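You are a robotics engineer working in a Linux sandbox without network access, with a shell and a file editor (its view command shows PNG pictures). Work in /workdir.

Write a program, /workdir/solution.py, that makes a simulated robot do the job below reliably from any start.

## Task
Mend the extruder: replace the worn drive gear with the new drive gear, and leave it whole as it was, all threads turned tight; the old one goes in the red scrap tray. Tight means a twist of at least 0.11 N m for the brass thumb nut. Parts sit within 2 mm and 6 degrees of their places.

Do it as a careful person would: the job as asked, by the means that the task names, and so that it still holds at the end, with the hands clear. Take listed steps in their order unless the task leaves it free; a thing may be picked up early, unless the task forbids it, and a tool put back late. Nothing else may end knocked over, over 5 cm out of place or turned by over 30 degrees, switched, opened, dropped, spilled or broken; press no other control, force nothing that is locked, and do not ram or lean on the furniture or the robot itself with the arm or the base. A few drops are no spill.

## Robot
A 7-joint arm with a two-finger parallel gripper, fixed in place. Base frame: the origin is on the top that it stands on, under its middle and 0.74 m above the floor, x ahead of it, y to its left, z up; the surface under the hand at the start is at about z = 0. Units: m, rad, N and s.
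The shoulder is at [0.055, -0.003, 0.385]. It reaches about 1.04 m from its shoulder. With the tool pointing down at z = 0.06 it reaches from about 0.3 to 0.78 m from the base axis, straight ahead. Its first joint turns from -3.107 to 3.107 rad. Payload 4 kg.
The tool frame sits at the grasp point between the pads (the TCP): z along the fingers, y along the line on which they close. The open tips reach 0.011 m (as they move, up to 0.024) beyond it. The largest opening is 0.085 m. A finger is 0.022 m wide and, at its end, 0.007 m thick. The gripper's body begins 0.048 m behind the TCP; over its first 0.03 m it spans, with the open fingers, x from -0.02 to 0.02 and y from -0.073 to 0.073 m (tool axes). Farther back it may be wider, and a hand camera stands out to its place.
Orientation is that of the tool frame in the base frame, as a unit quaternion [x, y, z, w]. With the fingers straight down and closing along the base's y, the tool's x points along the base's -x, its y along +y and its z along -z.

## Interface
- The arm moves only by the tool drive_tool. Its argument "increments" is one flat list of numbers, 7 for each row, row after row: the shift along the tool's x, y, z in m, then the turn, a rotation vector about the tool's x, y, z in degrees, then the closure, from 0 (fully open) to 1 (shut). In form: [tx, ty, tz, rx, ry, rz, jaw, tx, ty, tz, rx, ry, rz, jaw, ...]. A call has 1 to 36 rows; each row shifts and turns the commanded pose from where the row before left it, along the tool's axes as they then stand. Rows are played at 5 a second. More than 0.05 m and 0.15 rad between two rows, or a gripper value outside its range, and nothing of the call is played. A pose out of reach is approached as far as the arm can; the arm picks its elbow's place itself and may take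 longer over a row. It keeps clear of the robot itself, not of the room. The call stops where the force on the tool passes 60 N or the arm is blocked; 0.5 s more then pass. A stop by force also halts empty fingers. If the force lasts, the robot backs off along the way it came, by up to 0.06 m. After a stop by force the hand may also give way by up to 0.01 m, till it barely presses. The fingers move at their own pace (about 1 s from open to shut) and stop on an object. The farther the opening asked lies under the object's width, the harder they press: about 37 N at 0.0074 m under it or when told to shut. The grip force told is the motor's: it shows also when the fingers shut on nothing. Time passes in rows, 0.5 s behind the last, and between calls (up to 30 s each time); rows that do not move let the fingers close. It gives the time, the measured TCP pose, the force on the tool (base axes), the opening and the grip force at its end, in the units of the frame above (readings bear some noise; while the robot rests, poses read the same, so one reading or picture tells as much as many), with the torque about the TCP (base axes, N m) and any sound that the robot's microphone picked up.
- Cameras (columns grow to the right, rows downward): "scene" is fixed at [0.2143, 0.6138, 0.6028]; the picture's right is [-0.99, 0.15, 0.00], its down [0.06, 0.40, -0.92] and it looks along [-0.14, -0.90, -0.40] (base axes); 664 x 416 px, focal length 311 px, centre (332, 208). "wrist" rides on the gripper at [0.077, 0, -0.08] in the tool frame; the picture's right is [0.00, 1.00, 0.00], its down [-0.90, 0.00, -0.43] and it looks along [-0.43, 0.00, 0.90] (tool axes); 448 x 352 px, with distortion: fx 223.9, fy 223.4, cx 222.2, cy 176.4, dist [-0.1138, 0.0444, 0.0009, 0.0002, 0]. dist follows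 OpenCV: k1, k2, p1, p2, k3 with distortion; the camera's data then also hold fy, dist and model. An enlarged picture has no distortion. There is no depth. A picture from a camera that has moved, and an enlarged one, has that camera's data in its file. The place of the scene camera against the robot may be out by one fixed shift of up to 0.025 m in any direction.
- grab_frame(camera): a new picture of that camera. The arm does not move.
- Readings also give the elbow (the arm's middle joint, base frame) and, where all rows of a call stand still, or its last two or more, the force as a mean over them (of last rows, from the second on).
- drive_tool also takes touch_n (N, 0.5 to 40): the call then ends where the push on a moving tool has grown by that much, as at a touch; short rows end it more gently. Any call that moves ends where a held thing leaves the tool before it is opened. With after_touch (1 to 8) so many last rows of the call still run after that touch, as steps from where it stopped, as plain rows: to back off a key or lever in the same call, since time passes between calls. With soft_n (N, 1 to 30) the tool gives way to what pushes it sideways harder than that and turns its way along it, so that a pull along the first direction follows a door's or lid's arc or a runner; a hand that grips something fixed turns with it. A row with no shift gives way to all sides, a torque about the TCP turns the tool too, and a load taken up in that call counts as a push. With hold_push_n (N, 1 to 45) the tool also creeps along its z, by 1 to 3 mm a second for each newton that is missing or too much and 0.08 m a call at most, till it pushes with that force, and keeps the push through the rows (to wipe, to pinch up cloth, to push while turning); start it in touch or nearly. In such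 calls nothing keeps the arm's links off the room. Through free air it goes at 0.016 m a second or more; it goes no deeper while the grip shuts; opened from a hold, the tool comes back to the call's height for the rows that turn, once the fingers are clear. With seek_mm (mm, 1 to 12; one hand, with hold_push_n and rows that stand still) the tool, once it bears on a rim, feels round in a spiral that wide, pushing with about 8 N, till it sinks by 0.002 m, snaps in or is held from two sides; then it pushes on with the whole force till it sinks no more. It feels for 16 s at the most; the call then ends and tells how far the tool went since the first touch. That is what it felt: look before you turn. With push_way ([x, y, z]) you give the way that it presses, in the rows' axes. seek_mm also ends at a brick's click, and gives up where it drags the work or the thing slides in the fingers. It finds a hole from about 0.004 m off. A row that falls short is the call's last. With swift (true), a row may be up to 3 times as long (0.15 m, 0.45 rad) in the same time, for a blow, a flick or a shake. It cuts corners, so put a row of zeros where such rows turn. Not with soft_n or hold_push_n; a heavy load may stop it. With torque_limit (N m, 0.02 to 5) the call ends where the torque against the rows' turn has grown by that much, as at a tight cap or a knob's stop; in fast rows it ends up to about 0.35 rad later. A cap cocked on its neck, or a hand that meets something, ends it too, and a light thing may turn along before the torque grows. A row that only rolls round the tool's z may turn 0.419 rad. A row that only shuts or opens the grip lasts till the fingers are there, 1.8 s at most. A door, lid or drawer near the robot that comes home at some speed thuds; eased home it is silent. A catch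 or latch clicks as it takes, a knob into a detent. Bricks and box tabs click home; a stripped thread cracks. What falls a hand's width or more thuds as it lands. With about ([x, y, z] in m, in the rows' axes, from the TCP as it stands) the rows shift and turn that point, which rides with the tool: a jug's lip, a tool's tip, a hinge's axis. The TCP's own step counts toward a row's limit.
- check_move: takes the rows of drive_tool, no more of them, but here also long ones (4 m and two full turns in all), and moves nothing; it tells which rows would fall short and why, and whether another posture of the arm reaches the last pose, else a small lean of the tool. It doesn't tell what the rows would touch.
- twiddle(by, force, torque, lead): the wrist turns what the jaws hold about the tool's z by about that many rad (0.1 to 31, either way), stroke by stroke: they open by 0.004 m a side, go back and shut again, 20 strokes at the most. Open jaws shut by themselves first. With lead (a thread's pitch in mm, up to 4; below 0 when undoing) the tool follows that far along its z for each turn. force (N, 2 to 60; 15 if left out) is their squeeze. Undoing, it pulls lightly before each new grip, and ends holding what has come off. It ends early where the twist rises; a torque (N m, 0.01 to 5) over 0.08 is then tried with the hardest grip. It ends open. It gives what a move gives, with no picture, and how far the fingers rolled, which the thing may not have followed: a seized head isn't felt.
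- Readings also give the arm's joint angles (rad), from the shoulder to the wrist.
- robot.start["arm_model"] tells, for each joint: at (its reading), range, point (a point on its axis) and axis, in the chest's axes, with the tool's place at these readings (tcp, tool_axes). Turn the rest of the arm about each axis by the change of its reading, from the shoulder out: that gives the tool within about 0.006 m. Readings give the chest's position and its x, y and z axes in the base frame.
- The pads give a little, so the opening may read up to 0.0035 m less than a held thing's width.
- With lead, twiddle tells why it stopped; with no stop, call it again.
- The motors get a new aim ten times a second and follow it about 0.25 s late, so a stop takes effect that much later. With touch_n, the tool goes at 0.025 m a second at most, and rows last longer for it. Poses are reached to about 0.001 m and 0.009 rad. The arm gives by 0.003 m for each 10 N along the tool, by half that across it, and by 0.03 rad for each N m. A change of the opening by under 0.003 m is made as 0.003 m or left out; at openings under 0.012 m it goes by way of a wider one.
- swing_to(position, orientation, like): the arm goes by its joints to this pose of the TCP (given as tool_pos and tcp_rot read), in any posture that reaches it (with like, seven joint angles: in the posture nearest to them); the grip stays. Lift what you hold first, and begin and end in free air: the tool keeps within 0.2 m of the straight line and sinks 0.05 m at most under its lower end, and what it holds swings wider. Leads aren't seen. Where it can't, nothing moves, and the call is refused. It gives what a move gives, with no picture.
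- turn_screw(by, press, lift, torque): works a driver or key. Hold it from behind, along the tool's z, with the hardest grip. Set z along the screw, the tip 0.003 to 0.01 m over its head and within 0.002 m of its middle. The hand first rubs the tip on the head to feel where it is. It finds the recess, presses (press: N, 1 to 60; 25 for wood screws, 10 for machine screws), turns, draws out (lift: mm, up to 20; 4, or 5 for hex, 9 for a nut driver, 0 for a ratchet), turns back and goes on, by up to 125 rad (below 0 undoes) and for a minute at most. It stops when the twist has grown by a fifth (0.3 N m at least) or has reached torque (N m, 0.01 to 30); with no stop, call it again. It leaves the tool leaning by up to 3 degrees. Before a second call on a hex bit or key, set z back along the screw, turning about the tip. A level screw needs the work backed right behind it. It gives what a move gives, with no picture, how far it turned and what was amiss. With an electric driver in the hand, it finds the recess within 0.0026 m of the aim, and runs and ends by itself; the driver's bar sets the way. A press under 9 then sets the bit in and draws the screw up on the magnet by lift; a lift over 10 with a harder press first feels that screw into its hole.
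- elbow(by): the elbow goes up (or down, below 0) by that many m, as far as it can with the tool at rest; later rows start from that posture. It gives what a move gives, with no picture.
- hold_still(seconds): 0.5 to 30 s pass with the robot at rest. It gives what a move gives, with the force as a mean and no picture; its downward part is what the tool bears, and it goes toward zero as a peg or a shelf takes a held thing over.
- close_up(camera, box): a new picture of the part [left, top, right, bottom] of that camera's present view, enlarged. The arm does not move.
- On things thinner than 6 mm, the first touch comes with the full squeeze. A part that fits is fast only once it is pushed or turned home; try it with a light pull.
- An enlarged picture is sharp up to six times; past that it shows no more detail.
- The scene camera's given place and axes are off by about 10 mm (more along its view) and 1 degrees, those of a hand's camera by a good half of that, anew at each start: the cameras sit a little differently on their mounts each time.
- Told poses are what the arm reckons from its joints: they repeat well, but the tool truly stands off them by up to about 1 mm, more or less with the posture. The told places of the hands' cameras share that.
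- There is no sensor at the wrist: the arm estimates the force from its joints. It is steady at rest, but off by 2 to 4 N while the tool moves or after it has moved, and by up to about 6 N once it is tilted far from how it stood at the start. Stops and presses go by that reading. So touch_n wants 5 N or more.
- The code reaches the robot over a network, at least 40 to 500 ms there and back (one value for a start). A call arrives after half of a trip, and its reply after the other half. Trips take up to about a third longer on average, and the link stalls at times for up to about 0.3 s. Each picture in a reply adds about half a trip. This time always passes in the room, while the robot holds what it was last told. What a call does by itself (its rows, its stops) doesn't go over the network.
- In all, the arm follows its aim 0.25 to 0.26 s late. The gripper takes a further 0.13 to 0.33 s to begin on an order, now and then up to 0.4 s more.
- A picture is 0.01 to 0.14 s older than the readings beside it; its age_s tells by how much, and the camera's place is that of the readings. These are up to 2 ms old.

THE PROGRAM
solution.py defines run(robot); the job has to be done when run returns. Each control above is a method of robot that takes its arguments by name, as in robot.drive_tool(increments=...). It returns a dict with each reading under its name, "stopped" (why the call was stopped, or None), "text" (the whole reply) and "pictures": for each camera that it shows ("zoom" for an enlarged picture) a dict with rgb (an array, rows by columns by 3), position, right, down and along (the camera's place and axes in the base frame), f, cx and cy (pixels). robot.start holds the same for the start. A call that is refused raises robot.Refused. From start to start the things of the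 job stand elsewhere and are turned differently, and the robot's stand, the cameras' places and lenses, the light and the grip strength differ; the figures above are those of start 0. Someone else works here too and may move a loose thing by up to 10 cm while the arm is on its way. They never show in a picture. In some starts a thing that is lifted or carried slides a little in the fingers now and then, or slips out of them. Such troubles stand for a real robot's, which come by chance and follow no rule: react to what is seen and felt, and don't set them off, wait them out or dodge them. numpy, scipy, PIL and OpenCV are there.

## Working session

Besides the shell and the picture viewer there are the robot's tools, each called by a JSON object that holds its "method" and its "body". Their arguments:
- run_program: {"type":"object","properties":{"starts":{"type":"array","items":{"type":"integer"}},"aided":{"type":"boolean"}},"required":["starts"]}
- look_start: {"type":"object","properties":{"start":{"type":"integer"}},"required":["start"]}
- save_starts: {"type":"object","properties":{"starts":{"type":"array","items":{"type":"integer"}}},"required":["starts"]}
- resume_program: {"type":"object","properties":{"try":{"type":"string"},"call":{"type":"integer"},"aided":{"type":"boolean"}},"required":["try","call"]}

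Start 0 reads:
time_s: 0.0
tool_pos: [0.3219, -0.4378, 0.2923]
tcp_rot: [0.0, 1.0, 0.0, 0.0]
wrist_force: [0.0, 0.0, 0.0]
torque: [0.0, -0.01, 0.0]
gripper_width: 0.0851
gripper_force: 0.2
joint angles: [-0.993, 0.569, 0.066, 1.454, -0.04, 1.121, -2.073]
elbow: [0.179, -0.1931, 0.7392]
chest position: [0.0001, 0.0001, 0.3847]
chest axes: [[1.0, 0.0, 0.0], [0.0, 1.0, 0.0], [0.0, 0.0, 1.0]]
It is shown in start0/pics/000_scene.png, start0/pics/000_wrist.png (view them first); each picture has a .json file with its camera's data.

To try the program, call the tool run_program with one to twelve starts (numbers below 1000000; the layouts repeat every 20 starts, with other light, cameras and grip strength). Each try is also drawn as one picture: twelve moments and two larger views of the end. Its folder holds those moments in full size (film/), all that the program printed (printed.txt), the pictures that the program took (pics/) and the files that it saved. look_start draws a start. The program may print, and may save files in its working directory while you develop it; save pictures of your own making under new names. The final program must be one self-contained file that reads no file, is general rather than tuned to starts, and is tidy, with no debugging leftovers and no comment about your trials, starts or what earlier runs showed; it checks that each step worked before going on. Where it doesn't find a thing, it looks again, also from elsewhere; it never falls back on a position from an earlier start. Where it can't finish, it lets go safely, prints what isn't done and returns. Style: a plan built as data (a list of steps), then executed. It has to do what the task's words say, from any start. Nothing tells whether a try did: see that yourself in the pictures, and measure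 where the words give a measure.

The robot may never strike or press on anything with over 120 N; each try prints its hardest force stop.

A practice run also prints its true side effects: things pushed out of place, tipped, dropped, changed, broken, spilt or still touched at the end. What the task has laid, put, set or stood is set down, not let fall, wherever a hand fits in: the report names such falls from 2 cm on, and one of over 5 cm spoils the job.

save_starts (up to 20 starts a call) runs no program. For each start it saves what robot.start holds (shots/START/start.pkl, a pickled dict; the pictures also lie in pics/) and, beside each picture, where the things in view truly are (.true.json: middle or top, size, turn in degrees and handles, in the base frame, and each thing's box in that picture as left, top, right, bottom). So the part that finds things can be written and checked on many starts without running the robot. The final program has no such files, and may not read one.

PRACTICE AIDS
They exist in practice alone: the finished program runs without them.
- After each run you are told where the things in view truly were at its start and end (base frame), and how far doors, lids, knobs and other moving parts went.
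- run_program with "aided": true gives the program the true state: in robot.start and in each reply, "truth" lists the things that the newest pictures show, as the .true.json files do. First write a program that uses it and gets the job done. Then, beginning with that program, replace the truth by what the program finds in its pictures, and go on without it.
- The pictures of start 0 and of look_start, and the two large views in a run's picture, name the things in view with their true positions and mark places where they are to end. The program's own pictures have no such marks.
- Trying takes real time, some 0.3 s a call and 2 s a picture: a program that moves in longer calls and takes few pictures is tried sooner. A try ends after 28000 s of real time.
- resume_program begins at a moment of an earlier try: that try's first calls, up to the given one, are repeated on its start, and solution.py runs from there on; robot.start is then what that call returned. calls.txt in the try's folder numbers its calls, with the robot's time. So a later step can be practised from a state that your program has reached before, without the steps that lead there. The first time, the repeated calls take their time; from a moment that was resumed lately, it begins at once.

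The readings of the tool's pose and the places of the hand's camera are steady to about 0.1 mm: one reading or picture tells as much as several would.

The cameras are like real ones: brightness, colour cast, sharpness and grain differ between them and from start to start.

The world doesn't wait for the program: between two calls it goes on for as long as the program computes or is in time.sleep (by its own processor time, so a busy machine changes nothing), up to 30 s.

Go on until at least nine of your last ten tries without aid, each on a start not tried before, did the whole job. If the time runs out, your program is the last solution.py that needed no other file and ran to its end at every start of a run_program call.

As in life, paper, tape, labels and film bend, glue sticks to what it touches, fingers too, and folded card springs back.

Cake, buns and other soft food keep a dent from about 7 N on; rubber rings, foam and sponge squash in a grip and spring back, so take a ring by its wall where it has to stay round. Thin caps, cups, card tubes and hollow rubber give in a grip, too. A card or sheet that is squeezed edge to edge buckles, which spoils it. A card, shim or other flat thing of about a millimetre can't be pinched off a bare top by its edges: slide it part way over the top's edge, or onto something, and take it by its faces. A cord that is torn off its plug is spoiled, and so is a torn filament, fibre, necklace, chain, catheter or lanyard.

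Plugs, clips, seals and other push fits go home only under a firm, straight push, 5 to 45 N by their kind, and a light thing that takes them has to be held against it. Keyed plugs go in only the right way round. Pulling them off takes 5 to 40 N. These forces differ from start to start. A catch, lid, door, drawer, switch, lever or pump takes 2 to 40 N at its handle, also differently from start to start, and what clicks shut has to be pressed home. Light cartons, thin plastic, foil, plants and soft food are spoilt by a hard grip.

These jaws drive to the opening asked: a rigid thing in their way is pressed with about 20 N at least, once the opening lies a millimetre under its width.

```bash
cd /workdir && ls -laR . | head -50 && cat start0/pics/*.json
```

```text
.:
total 16
drwxr-xr-x  4 agent agent 4096 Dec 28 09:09 .
drwxr-xr-x 22 root  root  4096 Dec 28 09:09 ..
drwxr-xr-x  2 agent agent 4096 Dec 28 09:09 pics
drwxr-xr-x  3 agent agent 4096 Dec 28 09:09 start0

./pics:
total 8
drwxr-xr-x 2 agent agent 4096 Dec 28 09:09 .
drwxr-xr-x 4 agent agent 4096 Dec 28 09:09 ..

./start0:
total 12
drwxr-xr-x 3 agent agent 4096 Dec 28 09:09 .
drwxr-xr-x 4 agent agent 4096 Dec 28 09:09 ..
drwxr-xr-x 2 agent agent 4096 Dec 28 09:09 pics

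./start0/pics:
total 656
drwxr-xr-x 2 agent agent   4096 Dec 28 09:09 .
drwxr-xr-x 3 agent agent   4096 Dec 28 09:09 ..
-rw-r--r-- 1 agent agent    197 Jan  1  1970 000_scene.json
-rw-r--r-- 1 agent agent 422259 Jan  1  1970 000_scene.png
-rw-r--r-- 1 agent agent    273 Jan  1  1970 000_wrist.json
-rw-r--r-- 1 agent agent 227942 Jan  1  1970 000_wrist.png
{"position": [0.2143, 0.6138, 0.6028], "right": [-0.9881, 0.1535, 0.0], "down": [0.0618, 0.398, -0.9153], "along": [-0.1405, -0.9044, -0.4028], "f": 310.7, "cx": 332.0, "cy": 208.0, "age_s": 0.022}{"position": [0.2452, -0.4378, 0.372], "right": [-0.0017, 1.0, 0.0007], "down": [0.9033, 0.0012, 0.4292], "along": [0.4292, 0.0015, -0.9033], "f": 223.9, "cx": 222.2, "cy": 176.4, "fy": 223.4, "dist": [-0.1138, 0.0444, 0.0009, 0.0002, 0], "model": "radial", "age_s": 0.039}
```

View /workdir/start0/pics/000_scene.png

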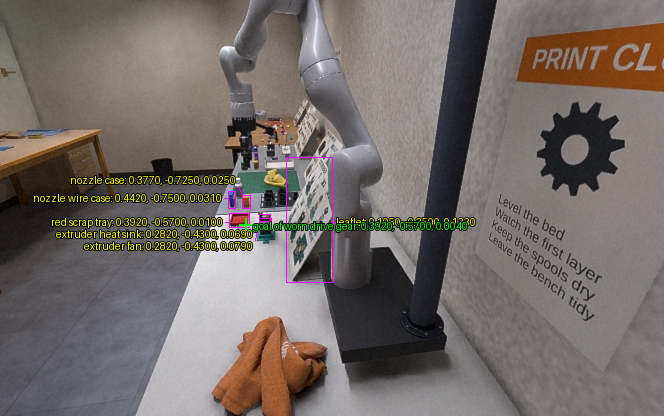

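View /workdir/start0/pics/000_wrist.png

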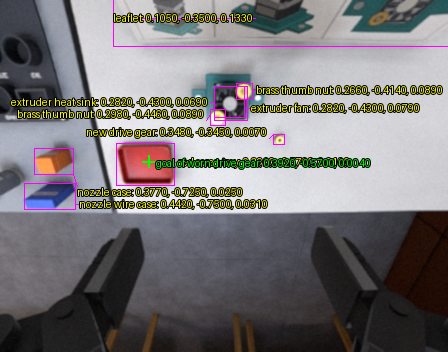

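{"method": "save_starts", "body": {"starts": [0,1,2,3,4,5,6,7,8,9,10,11,12,13,14,15,16,17,18,19]}}

```text
shots/0: start.pkl, pics/000_scene.true.json, pics/000_wrist.true.json
shots/1: start.pkl, pics/000_scene.true.json, pics/000_wrist.true.json
shots/2: start.pkl, pics/000_scene.true.json, pics/000_wrist.true.json
shots/3: start.pkl, pics/000_scene.true.json, pics/000_wrist.true.json
shots/4: start.pkl, pics/000_scene.true.json, pics/000_wrist.true.json
shots/5: start.pkl, pics/000_scene.true.json, pics/000_wrist.true.json
shots/6: start.pkl, pics/000_scene.true.json, pics/000_wrist.true.json
shots/7: start.pkl, pics/000_scene.true.json, pics/000_wrist.true.json
shots/8: start.pkl, pics/000_scene.true.json, pics/000_wrist.true.json
shots/9: start.pkl, pics/000_scene.true.json, pics/000_wrist.true.json
shots/10: start.pkl, pics/000_scene.true.json, pics/000_wrist.true.json
shots/11: start.pkl, pics/000_scene.true.json, pics/000_wrist.true.json
shots/12: start.pkl, pics/000_scene.true.json, pics/000_wrist.true.json
shots/13: start.pkl, pics/000_scene.true.json, pics/000_wrist.true.json
shots/14: start.pkl, pics/000_scene.true.json, pics/000_wrist.true.json
shots/15: start.pkl, pics/000_scene.true.json, pics/000_wrist.true.json
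shots/16: start.pkl, pics/000_scene.true.json, pics/000_wrist.true.json
shots/17: start.pkl, pics/000_scene.true.json, pics/000_wrist.true.json
shots/18: start.pkl, pics/000_scene.true.json, pics/000_wrist.true.json
shots/19: start.pkl, pics/000_scene.true.json, pics/000_wrist.true.json
```

{"method": "look_start", "body": {"start": 1}}

```text
time_s: 0.0
tool_pos: [0.4891, -0.0656, 0.372]
tcp_rot: [0.001, 1.0, 0.0, 0.001]
wrist_force: [0.0, 0.0, 0.0]
torque: [-0.01, 0.0, 0.0]
gripper_width: 0.0851
gripper_force: 0.1
joint angles: [0.431, 0.4, 0.846, 1.592, -0.309, 1.288, -2.681]
elbow: [0.2159, 0.0632, 0.7701]
chest position: [0.0001, 0.0, 0.3848]
chest axes: [[1.0, -0.0002, 0.0], [0.0002, 1.0, 0.0], [0.0, 0.0, 1.0]]
pictures: runs/002_start1/pics/000_scene.png, runs/002_start1/pics/000_wrist.png
```

```bash
cd /workdir && ls -R shots/0 runs && cat shots/0/pics/*.true.json && python3 -c "
import pickle
d=pickle.load(open('shots/0/start.pkl','rb'))
for k,v in d.items():
    if k=='pictures':
        for c,p in v.items(): print(c,{a:(b if a!='rgb' else b.shape) for a,b in p.items()})
    else: print(k,v)
"; nproc; free -g; python3 -V; pip list 2>/dev/null
```

```text
runs:
002_start1

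runs/002_start1:
pics

runs/002_start1/pics:
000_scene.json
000_scene.png
000_wrist.json
000_wrist.png

shots/0:
pics
start.pkl

shots/0/pics:
000_scene.json
000_scene.png
000_scene.true.json
000_wrist.json
000_wrist.png
000_wrist.true.json
{"time_s": 0.0, "things": [{"name": "new drive gear", "centre": [0.348, -0.345, 0.007], "size": [0.014, 0.013, 0.014], "yaw": 75.0, "tilt": 0, "foot_top_z": [0.0, 0.014]}, {"name": "extruder heat sink", "centre": [0.282, -0.43, 0.069], "size": [0.04, 0.04, 0.011], "yaw": 90.0, "tilt": 0, "foot_top_z": [0.064, 0.075], "box": [259, 218, 271, 224]}, {"name": "extruder fan", "centre": [0.282, -0.43, 0.079], "size": [0.04, 0.04, 0.01], "yaw": 90.0, "tilt": 0, "foot_top_z": [0.074, 0.084], "box": [259, 214, 270, 221]}, {"name": "brass thumb nut", "centre": [0.298, -0.446, 0.089], "size": [0.018, 0.018, 0.009], "yaw": 90.0, "tilt": 0, "foot_top_z": [0.084, 0.093]}, {"name": "brass thumb nut", "centre": [0.266, -0.414, 0.089], "size": [0.018, 0.018, 0.009], "yaw": 90.0, "tilt": 0, "foot_top_z": [0.084, 0.093]}, {"name": "red scrap tray", "top": [0.392, -0.57, 0.004], "size": [0.082, 0.062], "yaw": 90.0}, {"name": "leaflet", "centre": [0.105, -0.35, 0.133], "size": [0.42, 0.193, 0.265], "yaw": 91.0, "tilt": 0, "foot_top_z": [0.0, 0.265], "box": [286, 157, 332, 282]}, {"name": "red scrap tray", "centre": [0.392, -0.57, 0.01], "size": [0.09, 0.07, 0.02], "yaw": 90.0, "tilt": 0, "foot_top_z": [0.0, 0.02], "box": [229, 213, 249, 227]}, {"name": "nozzle case", "centre": [0.377, -0.725, 0.025], "size": [0.028, 0.028, 0.05], "yaw": 90.0, "tilt": 0, "foot_top_z": [0.0, 0.05], "box": [242, 195, 250, 208]}, {"name": "nozzle wire case", "centre": [0.442, -0.75, 0.031], "size": [0.052, 0.018, 0.062], "yaw": 90.0, "tilt": 0, "foot_top_z": [0.0, 0.062], "box":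 [228, 191, 235, 208]}]}{"time_s": 0.0, "things": [{"name": "new drive gear", "centre": [0.348, -0.345, 0.007], "size": [0.014, 0.013, 0.014], "yaw": 75.0, "tilt": 0, "foot_top_z": [0.0, 0.014], "box": [273, 134, 284, 144]}, {"name": "extruder heat sink", "centre": [0.282, -0.43, 0.069], "size": [0.04, 0.04, 0.011], "yaw": 90.0, "tilt": 0, "foot_top_z": [0.064, 0.075], "box": [214, 86, 244, 117]}, {"name": "extruder fan", "centre": [0.282, -0.43, 0.079], "size": [0.04, 0.04, 0.01], "yaw": 90.0, "tilt": 0, "foot_top_z": [0.074, 0.084], "box": [214, 86, 247, 120]}, {"name": "brass thumb nut", "centre": [0.298, -0.446, 0.089], "size": [0.018, 0.018, 0.009], "yaw": 90.0, "tilt": 0, "foot_top_z": [0.084, 0.093], "box": [210, 109, 225, 125]}, {"name": "brass thumb nut", "centre": [0.266, -0.414, 0.089], "size": [0.018, 0.018, 0.009], "yaw": 90.0, "tilt": 0, "foot_top_z": [0.084, 0.093], "box": [236, 83, 252, 99]}, {"name": "red scrap tray", "top": [0.392, -0.57, 0.004], "size": [0.082, 0.062], "yaw": 90.0}, {"name": "leaflet", "centre": [0.105, -0.35, 0.133], "size": [0.42, 0.193, 0.265], "yaw": 91.0, "tilt": 0, "foot_top_z": [0.0, 0.265], "box": [113, -5, 454, 46]}, {"name": "red scrap tray", "centre": [0.392, -0.57, 0.01], "size": [0.09, 0.07, 0.02], "yaw": 90.0, "tilt": 0, "foot_top_z": [0.0, 0.02], "box": [116, 143, 174, 185]}, {"name": "nozzle case", "centre": [0.377, -0.725, 0.025], "size": [0.028, 0.028, 0.05], "yaw": 90.0, "tilt": 0, "foot_top_z": [0.0, 0.05], "box": [34, 148, 73, 174]}, {"name": "nozzle wire case", "centre": [0.442, -0.75, 0.031], "size": [0.052, 0.018, 0.062], "yaw": 90.0, "tilt": 0, "foot_top_z": [0.0, 0.062], "box": [24, 183, 75, 209]}]}stopped None
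text time_s: 0.0
tool_pos: [0.3219, -0.4378, 0.2923]
tcp_rot: [0.0, 1.0, 0.0, 0.0]
wrist_force: [0.0, 0.0, 0.0]
torque: [0.0, -0.01, 0.0]
gripper_width: 0.0851
gripper_force: 0.2
joint angles: [-0.993, 0.569, 0.066, 1.454, -0.04, 1.121, -2.073]
elbow: [0.179, -0.1931, 0.7392]
chest position: [0.0001, 0.0001, 0.3847]
chest axes: [[1.0, 0.0, 0.0], [0.0, 1.0, 0.0], [0.0, 0.0, 1.0]]
time_s 0.0
tool_pos [0.3219, -0.4378, 0.2923]
tcp_rot [0.0, 1.0, 0.0, 0.0]
wrist_force [0.0, 0.0, 0.0]
torque [0.0, -0.01, 0.0]
gripper_width 0.0851
gripper_force 0.2
joint angles [-0.993, 0.569, 0.066, 1.454, -0.04, 1.121, -2.073]
elbow [0.179, -0.1931, 0.7392]
chest position [0.0001, 0.0001, 0.3847]
chest axes [[1.0, 0.0, 0.0], [0.0, 1.0, 0.0], [0.0, 0.0, 1.0]]
scene {'position': array([0.2143, 0.6138, 0.6028]), 'right': array([-0.9881,  0.1535,  0.    ]), 'down': array([ 0.0618,  0.398 , -0.9153]), 'along': array([-0.1405, -0.9044, -0.4028]), 'f': 310.7, 'cx': 332.0, 'cy': 208.0, 'age_s': 0.022, 'rgb': (416, 664, 3)}
wrist {'position': array([ 0.2452, -0.4378,  0.372 ]), 'right': array([-1.7e-03,  1.0e+00,  7.0e-04]), 'down': array([0.9033, 0.0012, 0.4292]), 'along': array([ 0.4292,  0.0015, -0.9033]), 'f': 223.9, 'cx': 222.2, 'cy': 176.4, 'fy': 223.4, 'dist': array([-0.1138,  0.0444,  0.0009,  0.0002,  0.    ]), 'model': 'radial', 'age_s': 0.039, 'rgb': (352, 448, 3)}
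arm_model {'at': [-0.99379, 0.5695, 0.06632, 1.45299, -0.03979, 1.12033, -2.07415], 'range': [[-3.05433, 3.05433], [-2.19911, 2.19911], [-3.05433, 3.05433], [0.03491, 2.53073], [-3.05433, 3.05433], [-2.04204, 2.04204], [-3.05433, 3.05433]], 'point': [[0.06, 0.0, -0.1283], [0.0555, -0.0029, 0.0], [0.112, -0.1015, 0.1772], [0.1794, -0.1934, 0.3542], [0.2755, -0.3545, 0.2632], [0.3217, -0.438, 0.2171], [0.3219, -0.4379, 0.0496]], 'axis': [[0.0, 0.0, 1.0], [0.8381, 0.5455, 0.0], [-0.2941, 0.4519, -0.8422], [0.8667, 0.4975, -0.0357], [-0.4346, 0.7884, 0.4353], [0.8758, 0.4827, 0.0], [-0.0001, 0.0001, 1.0]], 'slides': [False, False, False, False, False, False, False], 'tcp': [0.3219, -0.4379, -0.0924], 'tool_axes': [[-1.0, -0.0005, -0.0001], [-0.0005, 1.0, -0.0001], [0.0001, -0.0001, -1.0]]}
2
               total        used        free      shared  buff/cache   available
Mem:               3           0           3           0           0           3
Swap:              0           0           0
Python 3.13.15
```

View /workdir/runs/002_start1/pics/000_wrist.png

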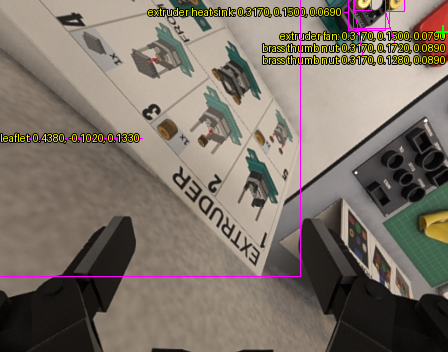

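View /workdir/runs/002_start1/pics/000_scene.png

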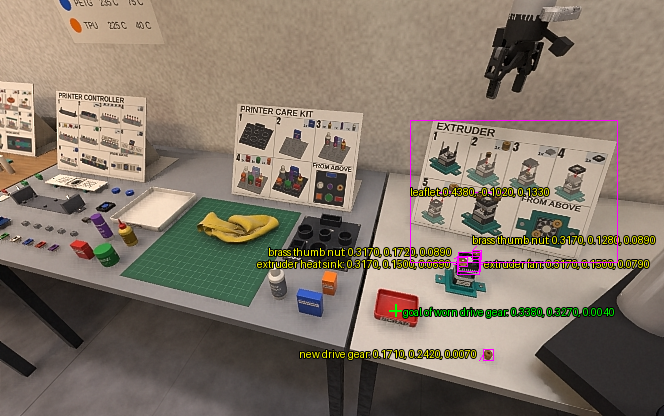

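```bash
cd /workdir && cat > overview.py <<'E'
import pickle, json, numpy as np, cv2
W=[];S=[]
for s in range(20):
    d=pickle.load(open(f'shots/{s}/start.pkl','rb'))
    t=json.load(open(f'shots/{s}/pics/000_wrist.true.json'))['things']+json.load(open(f'shots/{s}/pics/000_scene.true.json'))['things']
    seen={}
    for x in t:
        if 'centre' in x: seen[(x['name'],tuple(x['centre']))]=x
    print(s,'tool',d['tool_pos'],d['tcp_rot'],'J',d['joint angles'],'scene',d['scene']['position'],d['scene']['along'], d['scene']['f'],d['scene']['rgb'].shape, d['wrist']['f'], d['wrist']['rgb'].shape)
    for k,x in seen.items(): print('    ',x['name'],x['centre'],x['size'],x['yaw'])
    w=d['wrist']['rgb'].copy(); cv2.putText(w,str(s),(5,25),0,0.8,(255,255,0),2); W.append(cv2.resize(w,(448,352)))
    w=d['scene']['rgb'].copy(); cv2.putText(w,str(s),(5,25),0,0.8,(255,255,0),2); S.append(cv2.resize(w,(498,312)))
cv2.imwrite('pics/allw.png',np.vstack([np.hstack(W[i*4:i*4+4]) for i in range(5)])[:,:,::-1])
cv2.imwrite('pics/alls.png',np.vstack([np.hstack(S[i*4:i*4+4]) for i in range(5)])[:,:,::-1])
E
python3 overview.py; python3 -c "import cv2,scipy,numpy;print(cv2.__version__,scipy.__version__,numpy.__version__)"
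```

```text
4.12.0 1.16.1 2.3.5Traceback (most recent call last):
  File "/workdir/overview.py", line 9, in <module>
    print(s,'tool',d['tool_pos'],d['tcp_rot'],'J',d['joint angles'],'scene',d['scene']['position'],d['scene']['along'], d['scene']['f'],d['scene']['rgb'].shape, d['wrist']['f'], d['wrist']['rgb'].shape)
                                                                            ~^^^^^^^^^
KeyError: 'scene'
```

```bash
cd /workdir && sed -i "s/d\['scene'\]/d['pictures']['scene']/g; s/d\['wrist'\]/d['pictures']['wrist']/g" overview.py && python3 overview.py
```

```text
0 tool [0.3219, -0.4378, 0.2923] [0.0, 1.0, 0.0, 0.0] J [-0.993, 0.569, 0.066, 1.454, -0.04, 1.121, -2.073] scene [0.2143 0.6138 0.6028] [-0.1405 -0.9044 -0.4028] 310.7 (416, 664, 3) 223.9 (352, 448, 3)
     new drive gear [0.348, -0.345, 0.007] [0.014, 0.013, 0.014] 75.0
     extruder heat sink [0.282, -0.43, 0.069] [0.04, 0.04, 0.011] 90.0
     extruder fan [0.282, -0.43, 0.079] [0.04, 0.04, 0.01] 90.0
     brass thumb nut [0.298, -0.446, 0.089] [0.018, 0.018, 0.009] 90.0
     brass thumb nut [0.266, -0.414, 0.089] [0.018, 0.018, 0.009] 90.0
     leaflet [0.105, -0.35, 0.133] [0.42, 0.193, 0.265] 91.0
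     red scrap tray [0.392, -0.57, 0.01] [0.09, 0.07, 0.02] 90.0
     nozzle case [0.377, -0.725, 0.025] [0.028, 0.028, 0.05] 90.0
     nozzle wire case [0.442, -0.75, 0.031] [0.052, 0.018, 0.062] 90.0
1 tool [0.4891, -0.0656, 0.372] [0.001, 1.0, 0.0, 0.001] J [0.431, 0.4, 0.846, 1.592, -0.309, 1.288, -2.681] scene [0.0778 0.6343 0.5946] [ 0.692  -0.39   -0.6074] 293.9 (416, 664, 3) 223.9 (352, 448, 3)
     new drive gear [0.171, 0.242, 0.007] [0.014, 0.013, 0.014] -158.0
     extruder heat sink [0.317, 0.15, 0.069] [0.04, 0.04, 0.011] -135.0
     extruder fan [0.317, 0.15, 0.079] [0.04, 0.04, 0.01] -135.0
     brass thumb nut [0.317, 0.172, 0.089] [0.018, 0.018, 0.009] -135.0
     brass thumb nut [0.317, 0.128, 0.089] [0.018, 0.018, 0.009] -135.0
     leaflet [0.438, -0.102, 0.133] [0.42, 0.193, 0.265] -142.0
2 tool [0.4044, -0.3639, 0.3248] [0.0, 1.0, 0.001, 0.001] J [-0.773, 0.518, 0.072, 1.431, -0.04, 1.194, -2.292] scene [0.054  0.4646 0.6005] [ 0.0981 -0.8821 -0.4607] 324.6 (416, 664, 3) 223.9 (352, 448, 3)
     new drive gear [0.335, 0.059, 0.007] [0.014, 0.013, 0.014] -150.0
     extruder heat sink [0.33, -0.118, 0.069] [0.04, 0.04, 0.011] -180.0
     extruder fan [0.33, -0.118, 0.079] [0.04, 0.04, 0.01] -180.0
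     brass thumb nut [0.346, -0.102, 0.089] [0.018, 0.018, 0.009] -180.0
     brass thumb nut [0.314, -0.134, 0.089] [0.018, 0.018, 0.009] -180.0
     leaflet [0.225, -0.353, 0.133] [0.42, 0.193, 0.265] 163.0
3 tool [0.2686, 0.4724, 0.2865] [0.0, 1.0, 0.0, 0.0] J [1.077, 0.597, -0.127, 1.433, 0.079, 1.117, 1.927] scene [0.4201 0.6383 0.7462] [ 0.5013 -0.2896 -0.8153] 238.3 (416, 664, 3) 223.9 (352, 448, 3)
     new drive gear [0.388, 0.372, 0.007] [0.014, 0.013, 0.014] -170.0
     extruder heat sink [0.43, 0.282, 0.069] [0.04, 0.04, 0.011] -180.0
     extruder fan [0.43, 0.282, 0.079] [0.04, 0.04, 0.01] -180.0
     brass thumb nut [0.446, 0.298, 0.089] [0.018, 0.018, 0.009] -180.0
     brass thumb nut [0.414, 0.266, 0.089] [0.018, 0.018, 0.009] -180.0
     red scrap tray [0.57, 0.392, 0.01] [0.09, 0.07, 0.02] 180.0
4 tool [0.4842, 0.2505, 0.3655] [0.0, 1.0, 0.0, 0.0] J [0.326, 0.494, -0.332, 1.367, 0.161, 1.307, 2.478] scene [0.2373 0.4779 0.5904] [ 0.4319 -0.5516 -0.7136] 302.7 (416, 664, 3) 223.9 (352, 448, 3)
     new drive gear [0.353, 0.392, 0.007] [0.014, 0.013, 0.014] 168.0
     extruder heat sink [0.43, 0.282, 0.069] [0.04, 0.04, 0.011] -180.0
     extruder fan [0.43, 0.282, 0.079] [0.04, 0.04, 0.01] -180.0
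     brass thumb nut [0.446, 0.298, 0.089] [0.018, 0.018, 0.009] -180.0
     brass thumb nut [0.414, 0.266, 0.089] [0.018, 0.018, 0.009] -180.0
     leaflet [0.418, 0.014, 0.133] [0.42, 0.193, 0.265] 169.0
     red scrap tray [0.57, 0.392, 0.01] [0.09, 0.07, 0.02] 180.0
     nozzle case [0.725, 0.377, 0.025] [0.028, 0.028, 0.05] 180.0
5 tool [0.3777, -0.3904, 0.3373] [0.001, 1.0, 0.0, 0.001] J [-0.761, 0.515, 0.211, 1.401, -0.11, 1.236, -2.161] scene [0.0441 0.6118 0.6082] [-0.1465 -0.9518 -0.2697] 322.5 (416, 664, 3) 223.9 (352, 448, 3)
     new drive gear [0.441, -0.345, 0.007] [0.014, 0.013, 0.014] 89.0
     extruder heat sink [0.332, -0.43, 0.069] [0.04, 0.04, 0.011] 90.0
     extruder fan [0.332, -0.43, 0.079] [0.04, 0.04, 0.01] 90.0
     brass thumb nut [0.347, -0.446, 0.089] [0.018, 0.018, 0.009] 90.0
     brass thumb nut [0.316, -0.415, 0.089] [0.018, 0.018, 0.009] 90.0
     leaflet [0.147, -0.348, 0.133] [0.42, 0.193, 0.265] 101.0
     red scrap tray [0.442, -0.57, 0.01] [0.09, 0.07, 0.02] 90.0
6 tool [0.3077, 0.345, 0.303] [0.0, 1.0, 0.0, 0.001] J [0.855, 0.384, -0.126, 1.735, 0.056, 1.025, 2.142] scene [ 0.0765 -0.4746  0.6027] [ 0.6619  0.632  -0.403 ] 279.4 (416, 664, 3) 223.9 (352, 448, 3)
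     new drive gear [0.21, 0.22, 0.007] [0.014, 0.013, 0.014] -100.0
     extruder heat sink [0.317, 0.15, 0.069] [0.04, 0.04, 0.011] -135.0
     extruder fan [0.317, 0.15, 0.079] [0.04, 0.04, 0.01] -135.0
     brass thumb nut [0.317, 0.172, 0.089] [0.018, 0.018, 0.009] -135.0
     brass thumb nut [0.317, 0.128, 0.089] [0.018, 0.018, 0.009] -135.0
     red scrap tray [0.338, 0.327, 0.01] [0.09, 0.07, 0.02] -135.0
     nozzle case [0.458, 0.426, 0.025] [0.028, 0.028, 0.05] -135.0
     nozzle wire case [0.43, 0.489, 0.031] [0.052, 0.018, 0.062] -135.0
     bed spray bottle [0.508, 0.532, 0.05] [0.035, 0.035, 0.1] -135.0
7 tool [0.1672, 0.4578, 0.3023] [0.001, 1.0, 0.001, 0.0] J [1.269, 0.478, -0.103, 1.583, 0.054, 1.082, 1.754] scene [0.3998 0.4927 0.5795] [-0.0051 -0.1808 -0.9835] 249.4 (416, 664, 3) 223.9 (352, 448, 3)
     new drive gear [0.35, 0.405, 0.007] [0.014, 0.013, 0.014] 152.0
     extruder heat sink [0.43, 0.282, 0.069] [0.04, 0.04, 0.011] -180.0
     extruder fan [0.43, 0.282, 0.079] [0.04, 0.04, 0.01] -180.0
     brass thumb nut [0.446, 0.298, 0.089] [0.018, 0.018, 0.009] -180.0
     brass thumb nut [0.414, 0.266, 0.089] [0.018, 0.018, 0.009] -180.0
8 tool [0.5296, -0.1245, 0.2957] [-0.001, 1.0, 0.0, 0.001] J [0.253, 0.613, 0.841, 1.562, -0.482, 1.183, -2.457] scene [0.0455 0.4607 0.7728] [-0.1125 -0.9818 -0.153 ] 258.5 (416, 664, 3) 223.9 (352, 448, 3)
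     new drive gear [0.443, -0.357, 0.007] [0.014, 0.013, 0.014] 88.0
     extruder heat sink [0.282, -0.43, 0.069] [0.04, 0.04, 0.011] 90.0
     extruder fan [0.282, -0.43, 0.079] [0.04, 0.04, 0.01] 90.0
9 tool [0.1712, 0.451, 0.3782] [0.0, 1.0, 0.0, 0.0] J [1.262, 0.4, -0.096, 1.447, 0.038, 1.297, 1.78] scene [0.3821 0.6461 0.7432] [-0.4458 -0.0958 -0.89  ] 279.5 (416, 664, 3) 223.9 (352, 448, 3)
     new drive gear [0.261, 0.24, 0.007] [0.014, 0.013, 0.014] -156.0
     extruder heat sink [0.317, 0.15, 0.069] [0.04, 0.04, 0.011] -135.0
     extruder fan [0.317, 0.15, 0.079] [0.04, 0.04, 0.01] -135.0
     brass thumb nut [0.317, 0.172, 0.089] [0.018, 0.018, 0.009] -135.0
     brass thumb nut [0.317, 0.128, 0.089] [0.018, 0.018, 0.009] -135.0
     red scrap tray [0.338, 0.327, 0.01] [0.09, 0.07, 0.02] -135.0
     nozzle wire case [0.43, 0.489, 0.031] [0.052, 0.018, 0.062] -135.0
10 tool [0.478, 0.2578, 0.3762] [-0.001, 1.0, 0.0, -0.001] J [0.382, 0.478, -0.272, 1.349, 0.127, 1.333, 2.487] scene [0.247  0.6398 0.5911] [ 0.6732 -0.2526 -0.695 ] 273.5 (416, 664, 3) 223.9 (352, 448, 3)
     new drive gear [0.448, 0.384, 0.007] [0.014, 0.013, 0.014] 173.0
     extruder heat sink [0.43, 0.282, 0.069] [0.04, 0.04, 0.011] -180.0
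     extruder fan [0.43, 0.282, 0.079] [0.04, 0.04, 0.01] -180.0
     brass thumb nut [0.446, 0.298, 0.089] [0.018, 0.018, 0.009] -180.0
     brass thumb nut [0.414, 0.266, 0.089] [0.018, 0.018, 0.009] -180.0
     leaflet [0.41, 0.083, 0.133] [0.42, 0.193, 0.265] -173.0
     red scrap tray [0.57, 0.392, 0.01] [0.09, 0.07, 0.02] 180.0
     nozzle case [0.725, 0.377, 0.025] [0.028, 0.028, 0.05] 180.0
11 tool [0.5314, 0.0665, 0.3096] [-0.001, 1.0, 0.0, 0.0] J [-0.456, 0.712, -1.049, 1.525, 0.634, 1.276, 2.466] scene [0.2292 0.6389 0.7415] [ 0.2277 -0.2761 -0.9338] 222.5 (416, 664, 3) 223.9 (352, 448, 3)
     extruder heat sink [0.317, 0.15, 0.069] [0.04, 0.04, 0.011] -135.0
     extruder fan [0.317, 0.15, 0.079] [0.04, 0.04, 0.01] -135.0
     leaflet [0.409, -0.057, 0.133] [0.42, 0.193, 0.265] -115.0
     red scrap tray [0.338, 0.327, 0.01] [0.09, 0.07, 0.02] -135.0
12 tool [0.3123, -0.3956, 0.3126] [0.0, 1.0, 0.0, 0.0] J [-0.976, 0.461, 0.047, 1.569, -0.023, 1.114, -2.115] scene [0.0733 0.4858 0.7495] [ 0.5799 -0.3535 -0.734 ] 282.3 (416, 664, 3) 223.9 (352, 448, 3)
     new drive gear [0.239, -0.305, 0.007] [0.014, 0.013, 0.014] 124.0
     extruder heat sink [0.282, -0.43, 0.069] [0.04, 0.04, 0.011] 90.0
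     extruder fan [0.282, -0.43, 0.079] [0.04, 0.04, 0.01] 90.0
     brass thumb nut [0.297, -0.446, 0.089] [0.018, 0.018, 0.009] 90.0
     brass thumb nut [0.266, -0.415, 0.089] [0.018, 0.018, 0.009] 90.0
     red scrap tray [0.392, -0.57, 0.01] [0.09, 0.07, 0.02] 90.0
     leaflet [-0.009, -0.408, 0.133] [0.42, 0.193, 0.265] 71.0
     nozzle case [0.377, -0.725, 0.025] [0.028, 0.028, 0.05] 90.0
13 tool [0.1066, 0.4474, 0.3333] [0.002, 1.0, -0.001, -0.001] J [1.386, 0.405, -0.113, 1.593, 0.047, 1.148, 1.628] scene [0.2238 0.6371 0.5811] [ 0.0941 -0.3211 -0.9424] 305.2 (416, 664, 3) 223.9 (352, 448, 3)
     new drive gear [0.419, 0.347, 0.007] [0.014, 0.013, 0.014] -160.0
     extruder heat sink [0.43, 0.282, 0.069] [0.04, 0.04, 0.011] -180.0
     extruder fan [0.43, 0.282, 0.079] [0.04, 0.04, 0.01] -180.0
     brass thumb nut [0.446, 0.298, 0.089] [0.018, 0.018, 0.009] -180.0
     brass thumb nut [0.414, 0.266, 0.089] [0.018, 0.018, 0.009] -180.0
14 tool [0.4477, 0.1037, 0.3881] [0.0, 1.0, 0.0, 0.0] J [-0.429, 0.396, -0.977, 1.613, 0.337, 1.314, 2.545] scene [0.0501 0.6265 0.7465] [ 0.0032 -0.5862 -0.8102] 300.9 (416, 664, 3) 223.9 (352, 448, 3)
     new drive gear [0.322, 0.358, 0.007] [0.014, 0.013, 0.014] 147.0
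     extruder heat sink [0.43, 0.282, 0.069] [0.04, 0.04, 0.011] -180.0
     extruder fan [0.43, 0.282, 0.079] [0.04, 0.04, 0.01] -180.0
     brass thumb nut [0.446, 0.298, 0.089] [0.018, 0.018, 0.009] -180.0
     brass thumb nut [0.414, 0.266, 0.089] [0.018, 0.018, 0.009] -180.0
     leaflet [0.384, 0.062, 0.133] [0.42, 0.193, 0.265] 160.0
15 tool [0.3995, -0.3689, 0.293] [-0.001, 1.0, 0.0, 0.001] J [-0.785, 0.55, 0.072, 1.487, -0.042, 1.105, -2.274] scene [ 0.2372 -0.5126  0.585 ] [ 0.429  -0.3146 -0.8468] 280.3 (416, 664, 3) 223.9 (352, 448, 3)
     new drive gear [0.376, -0.425, 0.007] [0.014, 0.013, 0.014] 111.0
     extruder heat sink [0.282, -0.43, 0.069] [0.04, 0.04, 0.011] 90.0
     extruder fan [0.282, -0.43, 0.079] [0.04, 0.04, 0.01] 90.0
     brass thumb nut [0.298, -0.446, 0.089] [0.018, 0.018, 0.009] 90.0
     brass thumb nut [0.266, -0.414, 0.089] [0.018, 0.018, 0.009] 90.0
     red scrap tray [0.392, -0.57, 0.01] [0.09, 0.07, 0.02] 90.0
     leaflet [0.078, -0.392, 0.133] [0.42, 0.193, 0.265] 89.0
     nozzle case [0.377, -0.725, 0.025] [0.028, 0.028, 0.05] 90.0
16 tool [0.5403, -0.0351, 0.3767] [0.0, 1.0, 0.0, 0.001] J [0.45, 0.524, 0.867, 1.417, -0.398, 1.382, -2.717] scene [0.218  0.6212 0.7511] [-0.0511 -0.7196 -0.6925] 275.1 (416, 664, 3) 223.9 (352, 448, 3)
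     extruder heat sink [0.317, 0.15, 0.069] [0.04, 0.04, 0.011] -135.0
     extruder fan [0.317, 0.15, 0.079] [0.04, 0.04, 0.01] -135.0
     brass thumb nut [0.317, 0.172, 0.089] [0.018, 0.018, 0.009] -135.0
     brass thumb nut [0.317, 0.128, 0.089] [0.018, 0.018, 0.009] -135.0
     leaflet [0.403, -0.105, 0.133] [0.42, 0.193, 0.265] -116.0
17 tool [0.255, -0.3806, 0.3837] [0.0, 1.0, 0.0, 0.0] J [-1.044, 0.305, 0.079, 1.566, -0.024, 1.272, -2.016] scene [ 0.2236 -0.4971  0.5791] [ 0.0909  0.0723 -0.9932] 259.1 (416, 664, 3) 223.9 (352, 448, 3)
     new drive gear [0.443, -0.453, 0.007] [0.014, 0.013, 0.014] 64.0
     extruder heat sink [0.282, -0.43, 0.069] [0.04, 0.04, 0.011] 90.0
     extruder fan [0.282, -0.43, 0.079] [0.04, 0.04, 0.01] 90.0
     brass thumb nut [0.297, -0.446, 0.089] [0.018, 0.018, 0.009] 90.0
     brass thumb nut [0.266, -0.415, 0.089] [0.018, 0.018, 0.009] 90.0
     leaflet [0.0, -0.367, 0.133] [0.42, 0.193, 0.265] 110.0
     red scrap tray [0.392, -0.57, 0.01] [0.09, 0.07, 0.02] 90.0
18 tool [0.1841, 0.4217, 0.374] [-0.001, 1.0, 0.001, 0.0] J [1.223, 0.342, -0.079, 1.546, 0.026, 1.251, 1.836] scene [0.0826 0.6473 0.7558] [ 0.8137 -0.0667 -0.5774] 255.3 (416, 664, 3) 223.9 (352, 448, 3)
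     new drive gear [0.443, 0.384, 0.007] [0.014, 0.013, 0.014] 164.0
     extruder heat sink [0.43, 0.282, 0.069] [0.04, 0.04, 0.011] -180.0
     extruder fan [0.43, 0.282, 0.079] [0.04, 0.04, 0.01] -180.0
     brass thumb nut [0.446, 0.298, 0.089] [0.018, 0.018, 0.009] -180.0
     brass thumb nut [0.414, 0.266, 0.089] [0.018, 0.018, 0.009] -180.0
19 tool [0.0898, -0.5188, 0.2829] [0.001, 1.0, 0.0, 0.0] J [-1.477, 0.599, 0.065, 1.433, -0.04, 1.11, -1.593] scene [0.3952 0.4735 0.7493] [-0.119  -0.6627 -0.7394] 308.9 (416, 664, 3) 223.9 (352, 448, 3)
     new drive gear [0.444, -0.434, 0.007] [0.014, 0.013, 0.014] 78.0
     extruder heat sink [0.282, -0.43, 0.069] [0.04, 0.04, 0.011] 90.0
     extruder fan [0.282, -0.43, 0.079] [0.04, 0.04, 0.01] 90.0
     brass thumb nut [0.297, -0.446, 0.089] [0.018, 0.018, 0.009] 90.0
     brass thumb nut [0.266, -0.415, 0.089] [0.018, 0.018, 0.009] 90.0
     leaflet [0.086, -0.367, 0.133] [0.42, 0.193, 0.265] 99.0
     red scrap tray [0.392, -0.57, 0.01] [0.09, 0.07, 0.02] 90.0
     nozzle case [0.377, -0.725, 0.025] [0.028, 0.028, 0.05] 90.0
```

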